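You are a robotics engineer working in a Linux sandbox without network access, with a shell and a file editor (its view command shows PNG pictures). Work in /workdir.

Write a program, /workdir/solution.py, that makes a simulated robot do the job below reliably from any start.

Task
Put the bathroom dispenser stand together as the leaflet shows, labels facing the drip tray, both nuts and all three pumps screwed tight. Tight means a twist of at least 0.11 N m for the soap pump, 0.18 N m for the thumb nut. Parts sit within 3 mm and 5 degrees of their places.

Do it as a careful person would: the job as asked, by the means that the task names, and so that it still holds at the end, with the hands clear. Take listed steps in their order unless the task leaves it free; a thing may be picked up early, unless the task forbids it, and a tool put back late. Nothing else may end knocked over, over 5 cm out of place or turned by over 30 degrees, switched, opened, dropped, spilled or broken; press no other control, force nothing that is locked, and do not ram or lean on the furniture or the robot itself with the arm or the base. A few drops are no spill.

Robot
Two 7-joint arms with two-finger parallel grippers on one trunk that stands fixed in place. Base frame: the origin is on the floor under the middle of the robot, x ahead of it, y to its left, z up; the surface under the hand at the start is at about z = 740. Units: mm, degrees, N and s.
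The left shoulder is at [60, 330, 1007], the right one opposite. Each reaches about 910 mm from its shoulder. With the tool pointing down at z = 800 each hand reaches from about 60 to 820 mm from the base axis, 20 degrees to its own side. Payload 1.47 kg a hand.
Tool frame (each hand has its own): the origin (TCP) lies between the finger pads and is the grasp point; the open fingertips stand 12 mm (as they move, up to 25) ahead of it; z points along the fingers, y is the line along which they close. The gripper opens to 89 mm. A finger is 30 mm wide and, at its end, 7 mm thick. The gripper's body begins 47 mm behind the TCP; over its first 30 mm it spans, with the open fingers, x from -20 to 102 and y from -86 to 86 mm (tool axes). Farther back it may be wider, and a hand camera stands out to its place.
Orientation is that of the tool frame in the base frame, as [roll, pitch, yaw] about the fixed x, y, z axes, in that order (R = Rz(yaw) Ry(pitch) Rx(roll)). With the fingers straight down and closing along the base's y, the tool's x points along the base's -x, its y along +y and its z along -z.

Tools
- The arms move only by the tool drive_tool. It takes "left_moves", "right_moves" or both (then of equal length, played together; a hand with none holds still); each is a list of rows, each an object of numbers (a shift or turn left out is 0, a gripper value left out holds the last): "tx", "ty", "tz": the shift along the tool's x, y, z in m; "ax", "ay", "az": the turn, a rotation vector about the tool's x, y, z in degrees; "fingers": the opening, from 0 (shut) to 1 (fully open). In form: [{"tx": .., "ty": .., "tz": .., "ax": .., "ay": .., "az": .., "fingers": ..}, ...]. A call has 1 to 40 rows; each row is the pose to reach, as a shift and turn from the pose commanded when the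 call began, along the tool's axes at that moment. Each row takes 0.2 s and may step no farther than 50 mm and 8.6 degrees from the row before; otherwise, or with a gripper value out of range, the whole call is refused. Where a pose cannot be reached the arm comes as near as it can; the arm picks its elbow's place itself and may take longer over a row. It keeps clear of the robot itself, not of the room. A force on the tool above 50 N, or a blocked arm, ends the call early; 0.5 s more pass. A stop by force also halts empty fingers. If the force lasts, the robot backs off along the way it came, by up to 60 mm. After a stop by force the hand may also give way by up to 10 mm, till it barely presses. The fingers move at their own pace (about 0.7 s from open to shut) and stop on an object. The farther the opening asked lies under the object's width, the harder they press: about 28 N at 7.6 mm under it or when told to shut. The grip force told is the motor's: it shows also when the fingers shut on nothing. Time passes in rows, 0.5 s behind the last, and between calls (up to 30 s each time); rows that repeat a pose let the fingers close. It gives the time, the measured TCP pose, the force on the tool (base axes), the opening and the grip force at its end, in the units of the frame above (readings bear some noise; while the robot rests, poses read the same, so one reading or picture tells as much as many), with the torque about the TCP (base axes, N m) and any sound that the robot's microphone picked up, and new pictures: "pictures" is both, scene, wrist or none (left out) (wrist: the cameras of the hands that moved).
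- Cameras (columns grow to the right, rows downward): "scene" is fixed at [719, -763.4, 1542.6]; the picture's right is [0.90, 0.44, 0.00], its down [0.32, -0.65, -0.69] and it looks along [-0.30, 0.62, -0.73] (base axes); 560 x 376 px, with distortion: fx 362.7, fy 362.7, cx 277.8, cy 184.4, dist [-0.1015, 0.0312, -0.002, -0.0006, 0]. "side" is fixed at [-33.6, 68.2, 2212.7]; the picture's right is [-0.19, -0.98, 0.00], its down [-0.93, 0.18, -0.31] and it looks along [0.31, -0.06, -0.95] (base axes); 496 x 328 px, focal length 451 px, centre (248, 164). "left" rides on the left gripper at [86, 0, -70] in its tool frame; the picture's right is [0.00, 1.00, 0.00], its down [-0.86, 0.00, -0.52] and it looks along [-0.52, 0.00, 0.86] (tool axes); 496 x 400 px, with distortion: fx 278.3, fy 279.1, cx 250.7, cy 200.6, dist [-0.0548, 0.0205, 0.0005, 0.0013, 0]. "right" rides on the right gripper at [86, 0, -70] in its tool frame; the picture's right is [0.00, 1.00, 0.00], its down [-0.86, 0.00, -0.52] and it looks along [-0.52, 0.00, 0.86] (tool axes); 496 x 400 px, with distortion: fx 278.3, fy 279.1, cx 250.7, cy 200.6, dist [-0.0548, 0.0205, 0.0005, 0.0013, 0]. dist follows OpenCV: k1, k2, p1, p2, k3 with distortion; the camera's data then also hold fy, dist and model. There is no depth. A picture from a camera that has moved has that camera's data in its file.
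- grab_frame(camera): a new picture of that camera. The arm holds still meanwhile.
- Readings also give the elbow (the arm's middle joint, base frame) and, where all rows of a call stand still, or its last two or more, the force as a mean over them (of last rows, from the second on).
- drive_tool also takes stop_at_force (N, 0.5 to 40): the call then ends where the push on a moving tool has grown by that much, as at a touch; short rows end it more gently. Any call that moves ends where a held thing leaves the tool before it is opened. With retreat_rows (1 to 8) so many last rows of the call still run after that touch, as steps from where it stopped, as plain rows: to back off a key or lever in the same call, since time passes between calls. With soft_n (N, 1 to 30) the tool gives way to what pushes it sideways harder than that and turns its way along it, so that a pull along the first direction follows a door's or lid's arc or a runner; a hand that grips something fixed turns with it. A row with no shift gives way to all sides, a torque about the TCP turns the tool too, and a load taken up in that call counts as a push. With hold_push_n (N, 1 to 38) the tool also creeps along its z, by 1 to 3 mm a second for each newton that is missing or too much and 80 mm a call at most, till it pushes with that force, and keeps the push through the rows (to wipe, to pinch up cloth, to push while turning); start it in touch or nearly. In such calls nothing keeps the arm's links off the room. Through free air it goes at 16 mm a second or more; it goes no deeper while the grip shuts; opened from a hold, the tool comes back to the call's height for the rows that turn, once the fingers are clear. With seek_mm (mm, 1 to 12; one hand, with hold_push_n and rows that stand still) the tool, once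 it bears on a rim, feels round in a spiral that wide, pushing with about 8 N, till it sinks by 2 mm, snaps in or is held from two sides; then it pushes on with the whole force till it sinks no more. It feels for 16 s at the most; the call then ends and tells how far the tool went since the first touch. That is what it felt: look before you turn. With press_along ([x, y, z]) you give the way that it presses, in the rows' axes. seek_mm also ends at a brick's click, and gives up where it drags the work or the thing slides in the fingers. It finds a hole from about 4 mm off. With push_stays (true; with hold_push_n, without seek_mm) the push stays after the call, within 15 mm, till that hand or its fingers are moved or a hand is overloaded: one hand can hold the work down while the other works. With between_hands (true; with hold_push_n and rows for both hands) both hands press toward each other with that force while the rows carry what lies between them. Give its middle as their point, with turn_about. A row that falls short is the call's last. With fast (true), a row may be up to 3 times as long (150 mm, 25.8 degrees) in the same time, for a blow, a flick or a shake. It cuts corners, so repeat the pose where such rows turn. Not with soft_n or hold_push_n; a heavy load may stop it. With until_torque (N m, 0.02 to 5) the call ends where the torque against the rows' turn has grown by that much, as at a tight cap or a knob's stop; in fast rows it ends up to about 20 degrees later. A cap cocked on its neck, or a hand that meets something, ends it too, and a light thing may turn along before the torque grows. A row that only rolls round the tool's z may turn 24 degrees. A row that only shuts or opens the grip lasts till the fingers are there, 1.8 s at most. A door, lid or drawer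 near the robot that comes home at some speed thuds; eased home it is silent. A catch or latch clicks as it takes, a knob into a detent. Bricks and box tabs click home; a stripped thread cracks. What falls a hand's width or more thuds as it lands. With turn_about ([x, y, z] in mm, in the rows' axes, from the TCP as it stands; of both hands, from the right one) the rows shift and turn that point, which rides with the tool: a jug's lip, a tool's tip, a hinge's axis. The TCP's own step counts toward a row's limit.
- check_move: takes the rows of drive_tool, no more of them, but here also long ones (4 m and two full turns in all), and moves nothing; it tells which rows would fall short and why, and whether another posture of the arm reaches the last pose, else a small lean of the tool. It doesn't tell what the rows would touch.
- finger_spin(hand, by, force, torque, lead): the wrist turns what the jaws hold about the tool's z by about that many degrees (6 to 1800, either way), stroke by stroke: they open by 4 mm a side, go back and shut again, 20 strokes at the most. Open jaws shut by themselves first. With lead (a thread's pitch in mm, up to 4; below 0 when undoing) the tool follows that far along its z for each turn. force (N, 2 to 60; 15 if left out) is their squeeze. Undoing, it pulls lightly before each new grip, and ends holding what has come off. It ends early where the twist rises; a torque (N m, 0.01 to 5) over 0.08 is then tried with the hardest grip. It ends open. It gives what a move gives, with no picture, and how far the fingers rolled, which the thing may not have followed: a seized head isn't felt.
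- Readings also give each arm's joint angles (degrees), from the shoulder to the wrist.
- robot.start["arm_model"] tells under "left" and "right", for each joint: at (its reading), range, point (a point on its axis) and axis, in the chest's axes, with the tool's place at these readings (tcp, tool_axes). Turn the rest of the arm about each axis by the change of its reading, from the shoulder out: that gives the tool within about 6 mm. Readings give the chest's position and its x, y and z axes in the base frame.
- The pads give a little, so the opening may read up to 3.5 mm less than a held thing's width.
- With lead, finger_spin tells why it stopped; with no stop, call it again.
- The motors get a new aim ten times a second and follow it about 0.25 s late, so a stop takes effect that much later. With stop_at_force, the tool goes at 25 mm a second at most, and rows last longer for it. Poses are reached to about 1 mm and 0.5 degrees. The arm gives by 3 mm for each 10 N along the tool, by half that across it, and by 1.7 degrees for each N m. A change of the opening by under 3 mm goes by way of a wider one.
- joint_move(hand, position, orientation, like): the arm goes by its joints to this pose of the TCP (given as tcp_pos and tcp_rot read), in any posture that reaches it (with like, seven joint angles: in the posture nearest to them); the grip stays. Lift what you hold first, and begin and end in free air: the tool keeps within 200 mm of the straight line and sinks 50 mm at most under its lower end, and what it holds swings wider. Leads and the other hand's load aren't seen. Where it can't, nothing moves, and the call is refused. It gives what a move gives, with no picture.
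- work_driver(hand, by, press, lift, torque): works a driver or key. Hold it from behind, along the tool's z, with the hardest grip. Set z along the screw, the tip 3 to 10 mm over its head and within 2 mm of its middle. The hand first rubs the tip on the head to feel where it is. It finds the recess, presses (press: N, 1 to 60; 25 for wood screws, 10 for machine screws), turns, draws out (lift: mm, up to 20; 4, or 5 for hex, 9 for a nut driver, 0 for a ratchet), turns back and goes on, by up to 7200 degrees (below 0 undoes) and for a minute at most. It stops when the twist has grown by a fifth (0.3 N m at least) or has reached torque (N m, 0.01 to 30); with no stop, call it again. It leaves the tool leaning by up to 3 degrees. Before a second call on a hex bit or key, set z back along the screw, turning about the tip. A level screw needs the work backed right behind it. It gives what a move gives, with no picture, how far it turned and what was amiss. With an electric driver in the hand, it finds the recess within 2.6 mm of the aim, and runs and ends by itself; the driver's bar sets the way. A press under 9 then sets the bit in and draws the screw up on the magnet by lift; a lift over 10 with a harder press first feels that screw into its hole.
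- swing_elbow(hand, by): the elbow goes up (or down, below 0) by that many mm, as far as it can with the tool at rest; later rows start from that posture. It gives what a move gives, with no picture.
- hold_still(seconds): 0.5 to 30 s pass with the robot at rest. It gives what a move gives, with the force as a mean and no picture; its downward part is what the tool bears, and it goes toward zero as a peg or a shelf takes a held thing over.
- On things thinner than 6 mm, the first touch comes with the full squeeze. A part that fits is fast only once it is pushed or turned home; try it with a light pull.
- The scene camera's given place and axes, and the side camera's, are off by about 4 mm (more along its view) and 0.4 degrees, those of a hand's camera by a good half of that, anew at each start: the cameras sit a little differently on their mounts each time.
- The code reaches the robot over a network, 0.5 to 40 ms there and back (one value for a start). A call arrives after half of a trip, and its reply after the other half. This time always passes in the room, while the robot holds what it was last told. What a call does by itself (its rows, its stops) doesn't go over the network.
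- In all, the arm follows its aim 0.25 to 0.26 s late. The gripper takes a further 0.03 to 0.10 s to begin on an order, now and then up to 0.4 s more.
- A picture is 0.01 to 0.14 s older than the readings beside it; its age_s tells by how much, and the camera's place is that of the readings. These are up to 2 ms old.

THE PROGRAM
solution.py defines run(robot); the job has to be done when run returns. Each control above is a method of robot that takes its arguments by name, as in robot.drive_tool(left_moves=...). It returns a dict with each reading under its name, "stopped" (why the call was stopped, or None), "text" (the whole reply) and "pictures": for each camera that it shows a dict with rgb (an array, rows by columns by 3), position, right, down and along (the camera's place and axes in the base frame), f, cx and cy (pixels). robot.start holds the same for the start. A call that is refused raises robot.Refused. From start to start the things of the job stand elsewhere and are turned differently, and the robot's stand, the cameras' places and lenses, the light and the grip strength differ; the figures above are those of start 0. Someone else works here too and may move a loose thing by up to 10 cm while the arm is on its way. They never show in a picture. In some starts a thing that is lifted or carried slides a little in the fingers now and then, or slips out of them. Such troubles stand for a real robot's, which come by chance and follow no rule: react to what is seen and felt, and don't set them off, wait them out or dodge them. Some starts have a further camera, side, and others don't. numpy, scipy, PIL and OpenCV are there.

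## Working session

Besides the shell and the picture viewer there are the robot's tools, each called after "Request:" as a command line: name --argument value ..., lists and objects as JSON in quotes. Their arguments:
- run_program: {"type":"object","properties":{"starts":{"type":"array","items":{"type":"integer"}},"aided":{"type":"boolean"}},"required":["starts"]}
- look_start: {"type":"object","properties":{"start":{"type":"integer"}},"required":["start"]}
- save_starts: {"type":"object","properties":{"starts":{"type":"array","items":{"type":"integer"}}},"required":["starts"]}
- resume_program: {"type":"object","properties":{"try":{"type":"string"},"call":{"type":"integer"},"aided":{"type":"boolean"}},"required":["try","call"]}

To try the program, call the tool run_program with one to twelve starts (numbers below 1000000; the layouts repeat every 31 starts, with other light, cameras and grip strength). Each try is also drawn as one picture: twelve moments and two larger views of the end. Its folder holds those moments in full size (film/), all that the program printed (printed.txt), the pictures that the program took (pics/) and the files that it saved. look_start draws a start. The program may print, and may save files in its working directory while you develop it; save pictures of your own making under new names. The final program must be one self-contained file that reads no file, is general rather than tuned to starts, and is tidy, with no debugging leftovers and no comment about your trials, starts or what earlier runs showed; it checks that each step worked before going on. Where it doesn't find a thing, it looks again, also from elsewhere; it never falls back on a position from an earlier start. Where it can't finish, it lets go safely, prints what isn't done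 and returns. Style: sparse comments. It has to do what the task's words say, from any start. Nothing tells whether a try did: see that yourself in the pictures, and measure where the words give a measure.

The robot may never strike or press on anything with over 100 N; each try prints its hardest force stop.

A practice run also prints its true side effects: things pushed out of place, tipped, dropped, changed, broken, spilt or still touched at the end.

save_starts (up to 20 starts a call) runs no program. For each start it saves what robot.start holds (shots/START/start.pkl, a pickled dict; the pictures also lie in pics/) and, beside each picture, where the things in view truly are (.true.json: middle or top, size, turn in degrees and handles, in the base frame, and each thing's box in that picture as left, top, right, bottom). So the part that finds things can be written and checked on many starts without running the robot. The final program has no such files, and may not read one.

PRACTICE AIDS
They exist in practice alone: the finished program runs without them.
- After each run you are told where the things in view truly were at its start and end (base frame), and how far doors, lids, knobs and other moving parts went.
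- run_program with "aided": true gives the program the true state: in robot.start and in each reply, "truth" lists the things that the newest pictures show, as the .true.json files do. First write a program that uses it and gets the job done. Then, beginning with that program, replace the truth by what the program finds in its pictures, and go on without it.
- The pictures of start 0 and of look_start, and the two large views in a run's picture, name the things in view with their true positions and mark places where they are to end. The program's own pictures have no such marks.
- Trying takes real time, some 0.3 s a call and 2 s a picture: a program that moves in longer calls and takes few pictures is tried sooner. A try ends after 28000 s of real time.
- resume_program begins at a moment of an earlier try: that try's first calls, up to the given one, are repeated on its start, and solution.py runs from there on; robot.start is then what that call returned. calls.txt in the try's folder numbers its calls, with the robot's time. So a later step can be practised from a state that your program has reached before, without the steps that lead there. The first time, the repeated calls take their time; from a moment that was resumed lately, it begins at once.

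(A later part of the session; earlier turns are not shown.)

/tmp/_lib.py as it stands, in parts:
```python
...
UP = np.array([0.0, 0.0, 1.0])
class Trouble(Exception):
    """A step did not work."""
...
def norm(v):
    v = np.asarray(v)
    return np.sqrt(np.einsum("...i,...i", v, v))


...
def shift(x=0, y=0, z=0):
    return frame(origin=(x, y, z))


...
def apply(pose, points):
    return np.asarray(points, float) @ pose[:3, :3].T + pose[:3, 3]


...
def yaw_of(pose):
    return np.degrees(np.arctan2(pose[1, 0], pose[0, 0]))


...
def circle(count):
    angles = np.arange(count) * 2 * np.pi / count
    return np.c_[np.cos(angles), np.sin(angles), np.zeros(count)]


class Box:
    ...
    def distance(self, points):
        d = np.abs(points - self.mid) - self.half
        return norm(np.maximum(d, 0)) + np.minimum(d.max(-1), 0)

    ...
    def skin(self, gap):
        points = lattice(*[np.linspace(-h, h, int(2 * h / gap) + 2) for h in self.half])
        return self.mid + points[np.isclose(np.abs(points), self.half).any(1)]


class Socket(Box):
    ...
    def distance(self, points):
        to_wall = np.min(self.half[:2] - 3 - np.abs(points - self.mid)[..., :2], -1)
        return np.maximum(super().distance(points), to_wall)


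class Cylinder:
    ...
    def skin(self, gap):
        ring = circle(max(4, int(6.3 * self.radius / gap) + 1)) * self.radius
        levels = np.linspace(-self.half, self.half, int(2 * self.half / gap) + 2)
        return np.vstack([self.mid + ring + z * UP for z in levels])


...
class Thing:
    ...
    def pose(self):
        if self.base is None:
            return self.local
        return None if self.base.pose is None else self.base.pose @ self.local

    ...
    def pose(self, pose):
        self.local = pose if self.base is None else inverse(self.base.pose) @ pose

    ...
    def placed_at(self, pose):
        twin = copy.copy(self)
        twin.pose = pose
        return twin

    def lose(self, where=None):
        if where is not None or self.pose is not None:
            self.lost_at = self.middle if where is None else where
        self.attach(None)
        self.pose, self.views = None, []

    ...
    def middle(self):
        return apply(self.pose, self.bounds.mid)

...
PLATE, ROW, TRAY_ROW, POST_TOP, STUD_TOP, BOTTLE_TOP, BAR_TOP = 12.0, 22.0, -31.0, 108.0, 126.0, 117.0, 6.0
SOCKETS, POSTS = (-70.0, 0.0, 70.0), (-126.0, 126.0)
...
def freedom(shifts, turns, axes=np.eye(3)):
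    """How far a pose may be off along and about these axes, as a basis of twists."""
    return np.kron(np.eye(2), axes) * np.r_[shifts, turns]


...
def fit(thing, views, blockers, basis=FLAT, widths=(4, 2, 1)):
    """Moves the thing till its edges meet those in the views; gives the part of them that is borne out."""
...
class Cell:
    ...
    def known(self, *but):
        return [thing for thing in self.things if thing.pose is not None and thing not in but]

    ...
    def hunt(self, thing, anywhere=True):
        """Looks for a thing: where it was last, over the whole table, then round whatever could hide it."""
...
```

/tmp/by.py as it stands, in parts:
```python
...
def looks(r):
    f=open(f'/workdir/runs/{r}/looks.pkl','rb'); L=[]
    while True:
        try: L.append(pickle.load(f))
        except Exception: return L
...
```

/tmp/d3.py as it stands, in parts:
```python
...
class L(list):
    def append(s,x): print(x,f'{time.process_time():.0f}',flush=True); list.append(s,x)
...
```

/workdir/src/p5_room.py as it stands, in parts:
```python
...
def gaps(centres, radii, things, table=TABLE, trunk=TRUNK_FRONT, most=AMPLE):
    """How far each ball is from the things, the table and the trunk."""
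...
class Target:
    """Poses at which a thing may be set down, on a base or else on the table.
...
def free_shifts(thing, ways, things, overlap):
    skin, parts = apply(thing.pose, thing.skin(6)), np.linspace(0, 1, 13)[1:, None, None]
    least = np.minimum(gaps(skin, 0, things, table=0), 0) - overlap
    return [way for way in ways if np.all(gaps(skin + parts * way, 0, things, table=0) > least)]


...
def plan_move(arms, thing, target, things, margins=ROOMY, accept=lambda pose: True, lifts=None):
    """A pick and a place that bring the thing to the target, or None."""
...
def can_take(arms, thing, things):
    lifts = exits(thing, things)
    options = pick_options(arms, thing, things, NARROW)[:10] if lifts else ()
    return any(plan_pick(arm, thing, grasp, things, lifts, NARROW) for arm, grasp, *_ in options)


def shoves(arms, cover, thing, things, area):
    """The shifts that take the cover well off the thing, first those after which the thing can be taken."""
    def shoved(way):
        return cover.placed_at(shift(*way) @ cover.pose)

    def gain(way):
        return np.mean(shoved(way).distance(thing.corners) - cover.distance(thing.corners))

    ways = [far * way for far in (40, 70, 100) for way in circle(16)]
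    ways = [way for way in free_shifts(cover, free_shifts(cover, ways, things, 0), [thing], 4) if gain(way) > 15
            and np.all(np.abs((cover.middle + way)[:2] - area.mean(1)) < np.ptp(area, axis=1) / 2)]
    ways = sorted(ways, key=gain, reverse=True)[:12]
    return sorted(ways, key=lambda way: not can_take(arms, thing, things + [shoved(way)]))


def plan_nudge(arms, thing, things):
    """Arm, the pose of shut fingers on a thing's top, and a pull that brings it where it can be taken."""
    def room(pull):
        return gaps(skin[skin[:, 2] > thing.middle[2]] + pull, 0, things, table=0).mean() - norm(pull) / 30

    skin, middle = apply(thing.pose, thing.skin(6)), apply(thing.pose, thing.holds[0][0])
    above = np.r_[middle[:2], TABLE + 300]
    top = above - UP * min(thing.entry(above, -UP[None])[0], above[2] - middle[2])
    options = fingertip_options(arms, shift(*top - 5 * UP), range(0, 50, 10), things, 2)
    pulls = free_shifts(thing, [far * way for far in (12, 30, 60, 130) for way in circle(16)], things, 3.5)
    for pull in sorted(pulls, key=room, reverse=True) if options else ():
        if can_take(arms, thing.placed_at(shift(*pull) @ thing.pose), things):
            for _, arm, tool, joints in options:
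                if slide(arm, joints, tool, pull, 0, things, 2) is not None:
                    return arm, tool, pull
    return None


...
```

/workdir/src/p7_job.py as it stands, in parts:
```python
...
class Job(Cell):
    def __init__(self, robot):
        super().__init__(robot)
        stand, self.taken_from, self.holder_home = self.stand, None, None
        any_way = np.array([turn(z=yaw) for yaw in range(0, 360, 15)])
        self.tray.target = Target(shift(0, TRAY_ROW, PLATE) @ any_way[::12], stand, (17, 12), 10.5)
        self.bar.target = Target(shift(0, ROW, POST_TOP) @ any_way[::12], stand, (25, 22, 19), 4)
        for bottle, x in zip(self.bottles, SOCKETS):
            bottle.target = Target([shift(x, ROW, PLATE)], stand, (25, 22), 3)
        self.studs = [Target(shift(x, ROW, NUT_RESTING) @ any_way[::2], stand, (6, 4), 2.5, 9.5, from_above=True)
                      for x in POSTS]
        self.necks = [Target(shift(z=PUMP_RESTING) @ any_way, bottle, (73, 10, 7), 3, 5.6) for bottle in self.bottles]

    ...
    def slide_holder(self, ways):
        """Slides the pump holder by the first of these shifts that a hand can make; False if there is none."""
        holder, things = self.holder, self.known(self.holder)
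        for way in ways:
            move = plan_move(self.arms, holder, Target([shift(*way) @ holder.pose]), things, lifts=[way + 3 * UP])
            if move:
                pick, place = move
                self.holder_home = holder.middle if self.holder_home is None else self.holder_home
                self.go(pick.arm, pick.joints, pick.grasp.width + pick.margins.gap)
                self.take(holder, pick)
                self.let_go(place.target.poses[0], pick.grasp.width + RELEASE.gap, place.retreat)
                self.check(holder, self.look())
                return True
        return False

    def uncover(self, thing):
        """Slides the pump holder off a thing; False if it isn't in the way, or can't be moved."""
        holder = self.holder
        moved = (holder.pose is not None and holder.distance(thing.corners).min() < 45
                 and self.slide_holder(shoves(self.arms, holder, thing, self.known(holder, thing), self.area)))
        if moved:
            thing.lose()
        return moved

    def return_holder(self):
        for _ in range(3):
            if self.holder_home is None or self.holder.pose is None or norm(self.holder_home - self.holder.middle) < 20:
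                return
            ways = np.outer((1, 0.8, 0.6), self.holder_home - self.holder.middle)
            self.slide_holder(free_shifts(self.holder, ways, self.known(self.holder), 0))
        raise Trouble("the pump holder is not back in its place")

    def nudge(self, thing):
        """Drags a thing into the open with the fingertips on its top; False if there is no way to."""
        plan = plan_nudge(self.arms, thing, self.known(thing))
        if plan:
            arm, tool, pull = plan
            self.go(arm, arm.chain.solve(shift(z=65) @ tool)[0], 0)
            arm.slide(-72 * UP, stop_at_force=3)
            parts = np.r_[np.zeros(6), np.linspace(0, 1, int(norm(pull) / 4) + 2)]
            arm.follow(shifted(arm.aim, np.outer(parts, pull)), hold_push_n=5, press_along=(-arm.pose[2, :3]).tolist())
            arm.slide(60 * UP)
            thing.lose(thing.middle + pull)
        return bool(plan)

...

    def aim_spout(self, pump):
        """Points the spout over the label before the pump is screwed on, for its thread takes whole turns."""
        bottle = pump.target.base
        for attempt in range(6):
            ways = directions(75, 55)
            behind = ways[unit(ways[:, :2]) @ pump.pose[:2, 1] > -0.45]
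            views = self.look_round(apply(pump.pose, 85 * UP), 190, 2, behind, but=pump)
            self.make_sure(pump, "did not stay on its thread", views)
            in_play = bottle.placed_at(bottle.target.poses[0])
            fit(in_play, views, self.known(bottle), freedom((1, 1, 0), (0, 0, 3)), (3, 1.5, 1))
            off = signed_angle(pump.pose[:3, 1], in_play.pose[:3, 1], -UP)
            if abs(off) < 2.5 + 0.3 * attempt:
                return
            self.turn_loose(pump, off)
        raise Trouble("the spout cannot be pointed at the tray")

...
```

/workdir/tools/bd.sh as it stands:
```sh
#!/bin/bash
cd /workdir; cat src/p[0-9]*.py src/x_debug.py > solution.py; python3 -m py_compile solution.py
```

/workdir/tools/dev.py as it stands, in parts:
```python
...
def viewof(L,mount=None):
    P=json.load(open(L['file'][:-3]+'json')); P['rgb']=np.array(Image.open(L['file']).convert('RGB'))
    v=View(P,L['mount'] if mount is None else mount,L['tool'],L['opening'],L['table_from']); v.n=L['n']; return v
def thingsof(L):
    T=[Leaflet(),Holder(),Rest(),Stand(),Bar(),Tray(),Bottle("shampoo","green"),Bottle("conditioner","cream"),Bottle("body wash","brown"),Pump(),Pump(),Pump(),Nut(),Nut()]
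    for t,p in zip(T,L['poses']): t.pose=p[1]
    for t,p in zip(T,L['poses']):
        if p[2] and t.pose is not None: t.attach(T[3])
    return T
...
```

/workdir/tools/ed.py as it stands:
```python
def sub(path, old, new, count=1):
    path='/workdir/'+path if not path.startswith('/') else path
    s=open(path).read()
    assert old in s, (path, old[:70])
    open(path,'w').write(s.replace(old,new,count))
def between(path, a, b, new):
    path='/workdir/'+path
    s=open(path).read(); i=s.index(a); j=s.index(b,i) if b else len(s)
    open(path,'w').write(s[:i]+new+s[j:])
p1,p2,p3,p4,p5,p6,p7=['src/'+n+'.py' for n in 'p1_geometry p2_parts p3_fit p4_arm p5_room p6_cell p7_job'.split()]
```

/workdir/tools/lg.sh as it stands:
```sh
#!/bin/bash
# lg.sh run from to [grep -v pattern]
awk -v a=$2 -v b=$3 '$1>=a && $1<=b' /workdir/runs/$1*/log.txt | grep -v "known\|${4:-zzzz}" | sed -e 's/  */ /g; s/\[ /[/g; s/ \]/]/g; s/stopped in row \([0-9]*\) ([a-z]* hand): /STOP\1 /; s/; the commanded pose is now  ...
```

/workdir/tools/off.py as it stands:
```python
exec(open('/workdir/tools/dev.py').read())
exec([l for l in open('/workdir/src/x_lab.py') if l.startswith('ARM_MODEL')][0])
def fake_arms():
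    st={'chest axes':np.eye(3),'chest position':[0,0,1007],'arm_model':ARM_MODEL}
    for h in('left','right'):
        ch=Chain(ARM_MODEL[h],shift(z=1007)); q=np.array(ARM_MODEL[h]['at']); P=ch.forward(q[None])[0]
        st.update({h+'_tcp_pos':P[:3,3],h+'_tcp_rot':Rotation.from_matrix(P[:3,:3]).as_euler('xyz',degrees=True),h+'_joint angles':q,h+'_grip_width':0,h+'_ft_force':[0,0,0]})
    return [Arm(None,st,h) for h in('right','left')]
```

```bash
cd /workdir; W=200 tools/lg.sh 035_start169 360 440 "look\|support\|best_fit\|evidence\| fit \|install" | head -70; echo ......; W=200 tools/lg.sh 035_start169 674 702 "look\|support\|best_fit\|evidence\| fit \|install\|fasten\|> [lr] " | head -30; grep -c "uncover" runs/035_start198/log.txt; grep "uncover\|nudge\|slide_holder" runs/035_start{198,176}/log.txt | cut -c1-200
```

```text
 361 605.7 > r d10 [-104.7 -56.9 15 -13.9 53.2 26.3] @[618.8 -214.2 932.9] q[-35 30 34 101 43 65 -117] F[-0.1 0.7 -0.4] T[-0.06, -0.01, -0.01] w0.0
 362 605.7 settle_upright 0.66 thumb nut [617.3 -96 863.1] yaw-141.1 | true [617.0, -96.0, 863.0] 180.0 0 err[0.3 0 0.1]
 362 605.7 in_seat True 
 362 605.7 = make_sure thumb nut [617.3 -96 863.1] yaw-141.1 | true [617.0, -96.0, 863.0] 180.0 0 err[0.3 0 0.1] 
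 362 605.7 = fasten cpu2
 362 605.7 fasten
 362 605.7 bring soap pump [809.8 -115.4 778.5] yaw25.8 tilt91.9 | true [817.0, -112.0, 762.0] -152.0 93 err[-7.2 -3.4 16.5]
 362 605.7 = plan_step soap pump [809.8 -115.4 778.5] yaw25.8 tilt91.9 | true [817.0, -112.0, 762.0] -152.0 93 err[-7.2 -3.4 16.5] 
 362 605.7 = plan_step soap pump [809.8 -115.4 778.5] yaw25.8 tilt91.9 | true [817.0, -112.0, 762.0] -152.0 93 err[-7.2 -3.4 16.5] 
 362 605.7 uncover soap pump [809.8 -115.4 778.5] yaw25.8 tilt91.9 | true [817.0, -112.0, 762.0] -152.0 93 err[-7.2 -3.4 16.5]
 362 605.7 slide_holder
 363 615.2 > r d9 [-1.7 150.9 51.6 -2.2 -53.6 -9.3] @[768.6 -174.1 901] q[8 56 11 45 -10 73 -81] F[0 0.2 0.4] T[-0.01, 0.01, 0.01] w60.2
 363 615.2 take pump holder [777.8 -172.9 779] yaw97.0 | true [778.0, -173.0, 779.0] -83.0 0 err[-0.2 0.1 0] pick(right w46 at[0 1.7 86.1] z[0 -0.1 -1] lift[-70.7 -70.7 3])
 364 618.5 > r d3 [-0.3 0 70 0 0 0] {f6} @[776.1 -173.3 831.6] q[8 61 10 48 -10 66 -81] F[-0.6 -0.1 0] T[0.03, -0.01, 0.01] w60.2
 365 619.3 > r d1 [0.2 -0.6 5.5 0 0 0] {f6} @[776.3 -172.7 826.7] q[8 62 10 48 -10 65 -81] F[-0.7 -1 -0.5] T[0.0, 0.03, -0.04] w60.2
 366 620.9 > r d1 [0 0 0 0 0 0] @[776.1 -172.9 825.5] q[8 62 10 48 -10 65 -81] F[0.4 -0.1 0.4] T[-0.02, 0.01, -0.02] w45.1
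 367 625.6 > r d5 [-61.5 -78.1 -11.2 0 0 0] {f14} @[705.2 -243 829.2] q[-1 40 12 86 -9 49 -84] F[0.3 -0.9 -2.3] T[0.03, -0.03, 0.02] w45.1
 367 625.6 = take pump holder [706.9 -243 782.7] yaw97.0 | true [778.0, -173.0, 779.0] -83.0 0 err[-71.1 -70 3.7] 
 368 626.6 > r d1 [0 0 0 0 0 0] @[705.2 -242.8 829.1] q[-1 40 11 86 -10 49 -84] F[0.6 0.3 0.2] T[0.03, -0.01, 0.01] w54.1
 369 627.8 > r d3 [0 0 -60 0 0 0] @[700.1 -243.8 889.8] q[-2 34 12 85 -9 56 -84] F[0.1 -0.1 0.7] T[-0.01, 0.0, -0.02] w54.1
 370 627.8 = confirm True pump holder [707.8 -243.6 779] yaw97.0 | true [708.0, -244.0, 779.0] -83.0 0 err[-0.2 0.4 0] 
 370 627.8 = slide_holder True 
 370 627.8 = uncover True soap pump None cpu4
 370 627.8 hunt soap pump None
 370 627.8 inspect soap pump None 200
 371 630.4 > r d8 [34 69.5 -37.7 -5.4 30.9 37.5] @[760 -202.9 932.7] q[-11 39 21 80 21 46 -70] F[0 0 -0.7] T[0.0, -0.03, 0.02] w0.0
 373 634.3 > r d16 [83.9 -101.3 56.8 -50.5 0 74.5] @[721.8 -63.3 932.9] q[47 41 -26 78 -17 47 69] F[0 1.3 0.1] T[-0.03, 0.0, -0.01] w0.0
 374 634.3 = spot 1.26 soap pump [767.1 -182.9 756.8] yaw-132.0 tilt98.5 | true [768.0, -182.0, 758.0] -127.0 102 err[-0.9 -0.9 -1.2] cpu8
 374 634.3 = inspect True soap pump [767.1 -182.9 756.8] yaw-132.0 tilt98.5 | true [768.0, -182.0, 758.0] -127.0 102 err[-0.9 -0.9 -1.2] cpu8
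 374 634.3 = hunt soap pump [767.1 -182.9 756.8] yaw-132.0 tilt98.5 | true [768.0, -182.0, 758.0] -127.0 102 err[-0.9 -0.9 -1.2] cpu8
 374 634.3 = plan_step soap pump [767.1 -182.9 756.8] yaw-132.0 tilt98.5 | true [768.0, -182.0, 758.0] -127.0 102 err[-0.9 -0.9 -1.2] 
 374 634.3 uncover soap pump [767.1 -182.9 756.8] yaw-132.0 tilt98.5 | true [768.0, -182.0, 758.0] -127.0 102 err[-0.9 -0.9 -1.2]
 374 634.3 slide_holder
 375 649.0 > r d10 [45.9 162.1 69.6 -15.8 -31.6 51.4] @[707.8 -243 902] q[22 42 -22 70 15 71 83] F[0.1 0.6 0.2] T[-0.01, 0.01, 0.01] w60.3
 375 649.0 take pump holder [707.8 -243.6 779] yaw97.0 | true [708.0, -244.0, 779.0] -83.0 0 err[-0.2 0.4 0] pick(right w46 at[0 0 86.2] z[0 0 -1] lift[-100 0 3])
 376 652.4 > r d3 [0.3 0 70 0 0 0] {f6} @[708.9 -243.8 832] q[21 46 -20 74 16 62 82] F[0.5 -0.7 0.6] T[0.03, -0.01, -0.02] w60.3
 377 653.1 > r d1 [-0.3 1.1 5.8 0 0 0] {f6} @[707.7 -243.8 826.3] q[22 46 -20 75 16 61 82] F[0.4 -1.3 -0.4] T[0.01, -0.04, 0.01] w60.3
 378 654.6 > r d1 [0 0 0 0 0 0] @[708.2 -244.3 826.3] q[21 46 -20 75 16 61 82] F[0.8 -1 -0.4] T[0.07, 0.01, 0.07] w44.0
 379 659.1 > r d5 [-12.1 99.3 -3 0 0 0] {f14} @[607.1 -243 827.7] q[31 28 -24 107 14 49 82] F[0.8 0.8 -4] T[0.03, -0.01, 0.03] w44.0
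 379 659.1 = take pump holder [606.7 -242.4 780.4] yaw97.0 tilt0.1 | true [708.0, -244.0, 779.0] -83.0 0 err[-101.3 1.6 1.4] 
 380 660.1 > r d1 [0 0 0 0 0 0] @[607.4 -242.9 828.9] q[31 28 -24 107 14 49 82] F[-1 -0.5 0.4] T[-0.03, 0.02, -0.01] w53.5
 381 661.3 > r d3 [0 0 -60 0 0 0] @[607 -243.4 889] q[32 22 -26 104 11 57 84] F[-0.1 -0.6 -0.3] T[0.02, 0.0, 0.04] w53.5
 382 661.3 = confirm True pump holder [607.3 -242.3 779] yaw97.1 | true [607.0, -242.0, 779.0] -83.0 0 err[0.3 -0.3 0] 
 382 661.3 = confirm True soap pump [550.4 -211.5 759.4] yaw-40.7 tilt103.3 | true [552.0, -211.0, 758.0] -40.0 102 err[-1.6 -0.5 1.4] 
 382 661.3 = slide_holder True 
 382 661.3 = uncover True soap pump None cpu3
 382 661.3 hunt soap pump None
 382 661.3 inspect soap pump None 200
 383 664.1 > r d7 [1.7 -134.5 -45.3 5.1 -15.3 36.7] @[740.2 -228.7 933.7] q[20 41 -24 70 32 66 110] F[0 -0.8 -0.2] T[-0.01, 0.0, -0.03] w0.0
 385 667.8 > r d15 [-45.2 101.3 36.1 14.7 39 -91.2] @[679.8 -131.2 911.6] q[52 30 -33 101 -21 35 71] F[0 -1.3 0.6] T[-0.03, -0.01, 0.02] w0.0
 386 667.8 = spot 1.82 soap pump [766.9 -182.4 759.2] yaw-123.9 tilt103.2 | true [768.0, -182.0, 758.0] -128.0 102 err[-1.1 -0.4 1.2] cpu8
 386 667.8 = inspect True soap pump [766.9 -182.4 759.2] yaw-123.9 tilt103.2 | true [768.0, -182.0, 758.0] -128.0 102 err[-1.1 -0.4 1.2] cpu8
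 386 667.8 = hunt soap pump [766.9 -182.4 759.2] yaw-123.9 tilt103.2 | true [768.0, -182.0, 758.0] -128.0 102 err[-1.1 -0.4 1.2] cpu8
 386 667.8 = plan_step soap pump [766.9 -182.4 759.2] yaw-123.9 tilt103.2 | true [768.0, -182.0, 758.0] -128.0 102 err[-1.1 -0.4 1.2] 
 387 680.7 > r d21 [-13.3 -20.6 75.2 1.3 -11.7 -140.6] @[717.7 -129.9 841.8] q[28 44 -5 80 -34 50 -63] F[1.2 -0.7 -0.1] T[-0.01, 0.03, 0.0] w39.0
 388 680.7 = confirm True soap pump [766.6 -182.5 759.2] yaw-125.6 tilt102.7 | true [768.0, -182.0, 758.0] -128.0 102 err[-1.4 -0.5 1.2] 
 388 680.7 take soap pump [766.6 -182.5 759.2] yaw-125.6 tilt102.7 | true [768.0, -182.0, 758.0] -128.0 102 err[-1.4 -0.5 1.2] pick(right w31.6 at[-19.7 11.4 76.1] z[0.8 -0.5 -0.3] lift[0 0 45])
 389 684.4 > r d3 [-0.8 -0.2 69.9 0.4 0.6 -0.2] {f6} @[742.2 -157.7 782.9] q[25 52 -6 77 -35 44 -63] F[0.1 0.2 0.1] T[0.03, 0.02, -0.01] w39.0
 390 685.2 > r d1 [1.6 0 5 0 0 0] {f6} @[743.9 -157.6 778.6] q[25 53 -6 76 -35 44 -63] F[-0.5 0 0] T[0.02, 0.0, 0.03] w39.0
 391 686.1 > r d1 [0 0 0 0 0 0] @[744 -156.6 777.8] q[25 53 -6 75 -34 45 -64] F[0.1 0.9 0.3] T[-0.03, -0.01, 0.02] w31.9
 392 688.5 > r d2 [-20.6 9.8 -38.8 0 0 0] {f14} @[743.8 -158.2 822.5] q[24 48 -5 76 -34 48 -66] F[-0.4 -0.2 -0.5] T[0.0, 0.02, -0.01] w31.9
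 392 688.5 = take soap pump [766.4 -184.1 803.9] yaw-125.5 tilt102.7 | true [768.0, -182.0, 758.0] -128.0 102 err[-1.6 -2.1 45.9] 
 392 688.5 put soap pump [766.4 -184.1 803.9] yaw-125.5 tilt102.7 | true [768.0, -182.0, 758.0] -128.0 102 err[-1.6 -2.1 45.9] grasp([-19.7 11.4 76.1] z[0.84, -0.48, -0.26]) place([637.3 98.8 800.6] b
 393 694.1 > r d25 [184.2 14.8 -276.4 -48.3 37.8 127.7] @[615.3 109.1 979.4] q[80 45 -37 84 -63 54 116] F[-0.9 0.6 -0.3] T[0.03, 0.04, 0.03] w31.6
 394 694.1 = in_hand True soap pump [637.4 92.4 953.2] yaw5.1 tilt0.8 | true [638.0, 91.0, 952.0] 6.0 1 err[-0.6 1.4 1.2] [-0.6 -1.2 -0.3] 
 394 694.1 = check_stand 
 395 695.2 > r d1 [-0.8 1.9 0.9 3.9 0.1 -1.9] @[615.3 107.1 978.2] q[81 42 -38 89 -68 49 118] F[0.6 -0.2 -0.3] T[-0.01, -0.01, 0.02] w31.6
 395 695.2 lower 3 False
 396 696.9 > r d2 [-27.1 -0.4 7.2 0 0 0] {f6} @[615.9 106.3 950.1] q[80 45 -38 89 -68 49 121] F[-0.1 -0.7 -0.5] T[0.03, 0.03, 0.02] w31.6
 397 697.6 > r d1 [0.1 0.9 0.1 0 0 0] {f6} @[615.1 105.3 950] q[81 45 -38 90 -69 49 121] F[-0.2 0.1 -0.4] T[-0.01, -0.03, 0.01] w31.6
......
 676 1093.9 settle_upright 0.45 soap pump [614.1 -39.6 844.7] yaw-97.0 | true [613.0, -39.0, 845.0] -97.0 0 err[1.1 -0.6 -0.3]
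 676 1093.9 in_seat True 
 676 1093.9 = make_sure soap pump [614.1 -39.6 844.7] yaw-97.0 | true [613.0, -39.0, 845.0] -97.0 0 err[1.1 -0.6 -0.3] 
 676 1093.9 slide_holder
 676 1093.9 = slide_holder False 
 676 1093.9 slide_holder
 676 1093.9 = slide_holder False 
 676 1093.9 slide_holder
 676 1093.9 = slide_holder False 
 676 1093.9 recover
 676 1093.9 review
 676 1093.9 measure_stand
 685 1111.0 = measure_stand 
 685 1111.0 settle_upright 0.72 drip tray [577.6 35 759.3] yaw-95.8 | true [578.0, 35.0, 760.0] 84.0 0 err[-0.4 0 -0.7]
 685 1111.0 in_seat True 
 685 1111.0 = review 
 685 1111.0 = recover 
 685 1111.0 draw_stand_near
 685 1111.0 = draw_stand_near 
 685 1111.0 slide_holder
 685 1111.0 = slide_holder False 
 685 1111.0 slide_holder
 685 1111.0 = slide_holder False 
 685 1111.0 slide_holder
 685 1111.0 = slide_holder False 
 685 1111.0 recover
 685 1111.0 review
 685 1111.0 measure_stand
 693 1125.9 = measure_stand 
 693 1125.9 settle_upright 0.77 drip tray [577.1 35.1 760] yaw-95.8 | true [578.0, 35.0, 760.0] 84.0 0 err[-0.9 0.1 0]
2
runs/035_start198/log.txt: 369  619.4    uncover soap pump [ 874.9 -208.6  757.8] yaw-26.7 tilt103.4 | true [876.0, -208.0, 758.0] -23.0 102 err[-1.1 -0.6 -0.2]
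runs/035_start198/log.txt: 369  619.4     slide_holder
runs/035_start198/log.txt: 379  649.5     = slide_holder True  
runs/035_start198/log.txt: 379  649.5    = uncover True soap pump None  cpu3
runs/035_start198/log.txt: 663 1078.6  slide_holder
runs/035_start198/log.txt: 673 1101.3  = slide_holder True  
```

```bash
cd /workdir; export OMP_NUM_THREADS=1 OPENBLAS_NUM_THREADS=1; cat > /tmp/e.py <<'E'
exec(open('/workdir/tools/ed.py').read())
sub(p7,"stand, self.taken_from, self.holder_home = self.stand, None, None","stand, self.taken_from, self.holder_trail = self.stand, None, []")
sub(p7,'''                self.holder_home = holder.middle if self.holder_home is None else self.holder_home
''','')
between(p7,"    def uncover(","    def nudge(",'''    def uncover(self, thing):
        """Slides the pump holder off a thing; False if it isn't in the way, or can't be moved."""
        holder = self.holder
        if holder.pose is None or holder.distance(thing.corners).min() > 45:
            return False
        self.holder_trail.append(holder.middle)
        moved = self.slide_holder(shoves(self.arms, holder, thing, self.known(holder, thing), self.area))
        if moved:
            thing.lose()
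        return moved

    def return_holder(self):
        """Slides the pump holder back to where it stood, if need be by the way that it came."""
        holder = self.holder
        for _ in range(5):
            if self.holder_trail and holder.pose is None:
                self.hunt(holder)
            ways = [place - holder.middle for place in self.holder_trail]
            if not ways or norm(ways[0]) < 20:
                return
            ways = [part * way for part in (1, 0.7) for way in ways if norm(way) > 20]
            if not self.slide_holder(free_shifts(holder, ways, self.known(holder), 2)):
                break
        raise Trouble("the pump holder is not back in its place")

''')
between(p5,"def shoves(","def plan_nudge(",'''def shoves(arms, cover, thing, things, area):
    """The shifts that take the cover well off the thing, first those after which the thing can be taken."""
    def shoved(way):
        return cover.placed_at(shift(*way) @ cover.pose)

    def gain(way):
        return np.mean(shoved(way).distance(thing.corners) - cover.distance(thing.corners))

    def has_room(way):
        on_table = np.all(np.abs(shoved(way).middle[:2] - area.mean(1)) < np.ptp(area, axis=1) / 2)
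        return on_table and gaps(apply(shoved(way).pose, cover.skin(6)), 0, things, table=0).min() > 12

    ways = [far * way for far in (40, 70, 100) for way in circle(16) if gain(far * way) > 15 and has_room(far * way)]
    ways = sorted(free_shifts(cover, free_shifts(cover, ways, things, 0), [thing], 4), key=gain, reverse=True)[:12]
    return sorted(ways, key=lambda way: not can_take(arms, thing, things + [shoved(way)]))


''')
E
python3 /tmp/e.py; tools/bd.sh; grep -h " fit .*\(shampoo\|conditioner\|body wash\)" runs/035_*/log.txt | awk '$1>330' | sed 's/  */ /g' | cut -c1-140 | head -40; cat > /tmp/c.py <<'E'
exec(open('/workdir/tools/off.py').read())
Ls=looks('035_start169'); T=known(thingsof(Ls[max(Ls)])); arms=fake_arms(); H=T[1]; o=[t for t in T if t is not H]
trail=[np.array([777.8,-172.9,779]),np.array([707.8,-243.6,779])]
for _ in range(4):
    ways=[p-H.middle for p in trail]
    if norm(ways[0])<20: print('home'); break
    ways=[part*w for part in(1,.7) for w in ways if norm(w)>20]
    for w in free_shifts(H,ways,o,2):
        m=plan_move(arms,H,Target([shift(*w)@H.pose]),o,lifts=[w+3*UP]); print(w,m is not None)
        if m: H.pose=shift(*w)@H.pose; break
E
python3 /tmp/c.py
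```

```text
 416 717.9 fit 0.52 shampoo [638.1 99.7 810.5] yaw-96.4 tilt0.0 | true [637.0, 99.0, 810.0] -96.0 0 err[1.1 0.7 0.5]
 434 748.2 fit 0.60 shampoo [637.4 99.8 810.5] yaw-94.3 tilt0.0 | true [638.0, 99.0, 810.0] -96.0 0 err[-0.6 0.8 0.5]
 453 772.0 fit 0.69 shampoo [637.4 99. 810.5] yaw-95.6 tilt0.0 | true [638.0, 99.0, 810.0] -96.0 0 err[-0.6 0. 0.5]
 534 887.8 fit 0.77 conditioner [631.3 30. 810.5] yaw-96.6 tilt0.0 | true [631.0, 30.0, 810.0] -96.0 0 err[ 0.3 -0. 0.5]
 554 915.0 fit 0.69 conditioner [630.6 29.6 810.5] yaw-95.1 tilt0.0 | true [631.0, 31.0, 810.0] -96.0 0 err[-0.4 -1.4 0.5]
 618 1011.1 fit 0.72 body wash [623.1 -40. 810.5] yaw-95.8 tilt0.0 | true [624.0, -40.0, 810.0] -96.0 0 err[-0.9 0. 0.5]
 635 1034.7 fit 0.65 body wash [622. -39.8 810.5] yaw-96.4 tilt0.0 | true [622.0, -39.0, 810.0] -96.0 0 err[ 0. -0.8 0.5]
 416 671.5 fit 0.75 shampoo [558.5 -16.8 810.5] yaw-52.5 tilt0.0 | true [559.0, -18.0, 810.0] -51.0 0 err[-0.5 1.2 0.5]
 438 699.5 fit 0.77 shampoo [558.9 -16.7 810.5] yaw-51.6 tilt0.0 | true [559.0, -17.0, 810.0] -52.0 0 err[-0.1 0.3 0.5]
 458 723.0 fit 0.59 shampoo [559. -17. 810.5] yaw-50.6 tilt0.0 | true [559.0, -17.0, 810.0] -52.0 0 err[-0. 0. 0.5]
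 548 867.1 fit 0.71 conditioner [601.3 -72.2 810.5] yaw-50.6 tilt0.0 | true [601.0, -73.0, 810.0] -52.0 0 err[0.3 0.8 0.5]
 567 890.7 fit 0.66 conditioner [600.4 -72.6 810.5] yaw-54.3 tilt0.0 | true [601.0, -73.0, 811.0] -52.0 0 err[-0.6 0.4 -0.5]
 585 914.3 fit 0.70 conditioner [601.4 -71.8 810.5] yaw-51.3 tilt0.0 | true [601.0, -73.0, 810.0] -53.0 0 err[0.4 1.2 0.5]
 678 1068.2 fit 0.67 body wash [ 645.2 -126.3 810.5] yaw-52.3 tilt0.0 | true [645.0, -126.0, 811.0] -52.0 0 err[ 0.2 -0.3 -0.5]
 697 1092.0 fit 0.62 body wash [ 645. -126.6 810.5] yaw-52.7 tilt0.0 | true [645.0, -127.0, 810.0] -51.0 0 err[-0. 0.4 0.5]
 716 1115.5 fit 0.67 body wash [ 645.9 -126.5 810.5] yaw-51.6 tilt0.0 | true [645.0, -126.0, 810.0] -51.0 0 err[ 0.9 -0.5 0.5]
 416 735.2 fit 0.51 shampoo [596.4 -0. 810.5] yaw-173.7 tilt0.0 | true [596.0, 0.0, 810.0] -175.0 0 err[ 0.4 -0. 0.5]
 434 777.6 fit 0.55 shampoo [596.4 -0.5 810.5] yaw-173.6 tilt0.0 | true [597.0, -1.0, 810.0] -172.0 0 err[-0.6 0.5 0.5]
 507 884.9 fit 0.81 conditioner [527.7 -6.6 810.5] yaw-174.0 tilt0.0 | true [528.0, -7.0, 810.0] -175.0 0 err[-0.3 0.4 0.5]
 524 908.9 fit 0.76 conditioner [527.3 -6. 810.5] yaw-175.9 tilt0.0 | true [527.0, -6.0, 810.0] -175.0 0 err[ 0.3 -0. 0.5]
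 588 1018.6 fit 0.80 body wash [457.2 -12.7 810.5] yaw-174.8 tilt0.0 | true [457.0, -13.0, 810.0] -175.0 0 err[0.2 0.3 0.5]
 606 1040.4 fit 0.66 body wash [457.4 -12.7 810.5] yaw-175.9 tilt0.0 | true [458.0, -13.0, 810.0] -175.0 0 err[-0.6 0.3 0.5]
 437 739.3 fit 0.55 shampoo [555.6 3.5 810.5] yaw95.4 tilt0.0 | true [556.0, 4.0, 811.0] 96.0 0 err[-0.4 -0.5 -0.5]
 454 765.9 fit 0.66 shampoo [556.1 4. 810.5] yaw96.3 tilt0.0 | true [556.0, 4.0, 810.0] 96.0 0 err[0.1 0. 0.5]
 518 863.0 fit 0.75 conditioner [548.3 73. 810.5] yaw95.6 tilt0.0 | true [549.0, 74.0, 810.0] 96.0 0 err[-0.7 -1. 0.5]
 538 887.5 fit 0.76 conditioner [547.1 73.3 810.5] yaw95.3 tilt0.0 | true [547.0, 73.0, 810.0] 96.0 0 err[0.1 0.3 0.5]
 606 990.6 fit 0.48 body wash [541.6 142.5 810.5] yaw94.8 tilt0.0 | true [542.0, 143.0, 810.0] 95.0 0 err[-0.4 -0.5 0.5]
 622 1012.9 fit 0.64 body wash [541. 142.8 810.5] yaw95.2 tilt0.0 | true [541.0, 143.0, 810.0] 95.0 0 err[ 0. -0.2 0.5]
 410 706.3 fit 0.53 shampoo [524.6 231.9 810.5] yaw-19.8 tilt0.0 | true [524.0, 231.0, 810.0] -21.0 0 err[0.6 0.9 0.5]
 427 729.5 fit 0.49 shampoo [523.8 230.9 810.5] yaw-18.8 tilt0.0 | true [525.0, 231.0, 810.0] -21.0 0 err[-1.2 -0.1 0.5]
 495 836.4 fit 0.46 conditioner [589.9 206.8 810.5] yaw-23.6 tilt0.0 | true [590.0, 207.0, 810.0] -21.0 0 err[-0.1 -0.2 0.5]
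 515 861.3 fit 0.66 conditioner [590.6 207.5 810.5] yaw-23.0 tilt0.0 | true [591.0, 207.0, 810.0] -21.0 0 err[-0.4 0.5 0.5]
 531 884.5 fit 0.66 conditioner [590.1 207.8 810.5] yaw-24.2 tilt0.0 | true [591.0, 207.0, 810.0] -21.0 0 err[-0.9 0.8 0.5]
 604 998.8 fit 0.57 body wash [654.5 182.4 810.5] yaw-17.8 tilt0.0 | true [654.0, 181.0, 810.0] -21.0 0 err[0.5 1.4 0.5]
 623 1021.3 fit 0.52 body wash [653.4 181.7 810.5] yaw-20.1 tilt0.0 | true [654.0, 182.0, 810.0] -21.0 0 err[-0.6 -0.3 0.5]
[100.49  -1.26   0.  ] True
[70.  70.7  0. ] True
home
```

```bash
cd /workdir; export OMP_NUM_THREADS=1 OPENBLAS_NUM_THREADS=1; cat > /tmp/d.py <<'E'
exec(open('/workdir/tools/dev.py').read())
import collections
R=collections.defaultdict(list)
for run in sorted(glob.glob('/workdir/runs/035_*')):
    Ls=looks(os.path.basename(run)); ns=[n for n,L in Ls.items() if 'aim_spout' in L['stack']]
    for a,b in zip(ns[::2],ns[1::2]):
        if b-a>6: print('odd',a,b); continue
        L=Ls[b]; T=thingsof(L); views=[viewof(Ls[a]),viewof(L)]
        P=[p for p in T[9:12] if p.pose is not None and not p.fitted and p.middle[2]>835][0]
        B=min(T[6:9],key=lambda t:norm((t.middle-P.middle)[:2])); tr=[t for t in L['truth']+Ls[a]['truth'] if t['name'].startswith(B.name)][0]
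        seat=T[3].pose@shift(SOCKETS[T.index(B)-6],ROW,PLATE); o=[t for t in known(T) if t is not B]
        def err(p): return (yaw_of(p)-tr['yaw']+180)%360-180
        R['none'].append(err(seat))
        for nm,basis,w in (('cur',freedom((1,1,0),(0,0,3)),(3,1.5,1)),('z',freedom((1,1,1),(0,0,3)),(3,1.5,1)),('tilt',freedom((1,1,1),(.5,.5,3)),(3,1.5,1)),('p1',freedom((1,1,1),(0,0,1)),(3,1.5,1)),('p.6',freedom((1,1,1),(0,0,.6)),(3,1.5,1)),('t1',freedom((1,1,1),(.5,.5,1)),(3,1.5,1)),('wide',freedom((1,1,1),(0,0,2)),(3,2))):
            t=B.placed_at(seat); fit(t,views,o,basis,w); R[nm].append(err(t.pose))
for k,v in R.items(): v=np.array(v); print(k,f'{v.mean():.2f} {v.std():.2f} {np.abs(v).max():.1f}',v[np.abs(R['none'])>1.4].round(1))
E
python3 /tmp/d.py
```

```text
none 0.03 0.62 2.7 [ 1.5 -2.7]
cur -0.06 1.39 3.1 [ 1.7 -1.5]
z -0.04 1.41 3.2 [ 1.8 -1.5]
tilt -0.06 1.34 3.4 [ 1.8 -1.6]
p1 0.08 0.68 2.4 [ 1.5 -2.4]
p.6 0.05 0.62 2.6 [ 1.5 -2.6]
t1 0.07 0.68 2.4 [ 1.6 -2.4]
wide -0.04 0.91 2.9 [ 1.8 -2.9]
```

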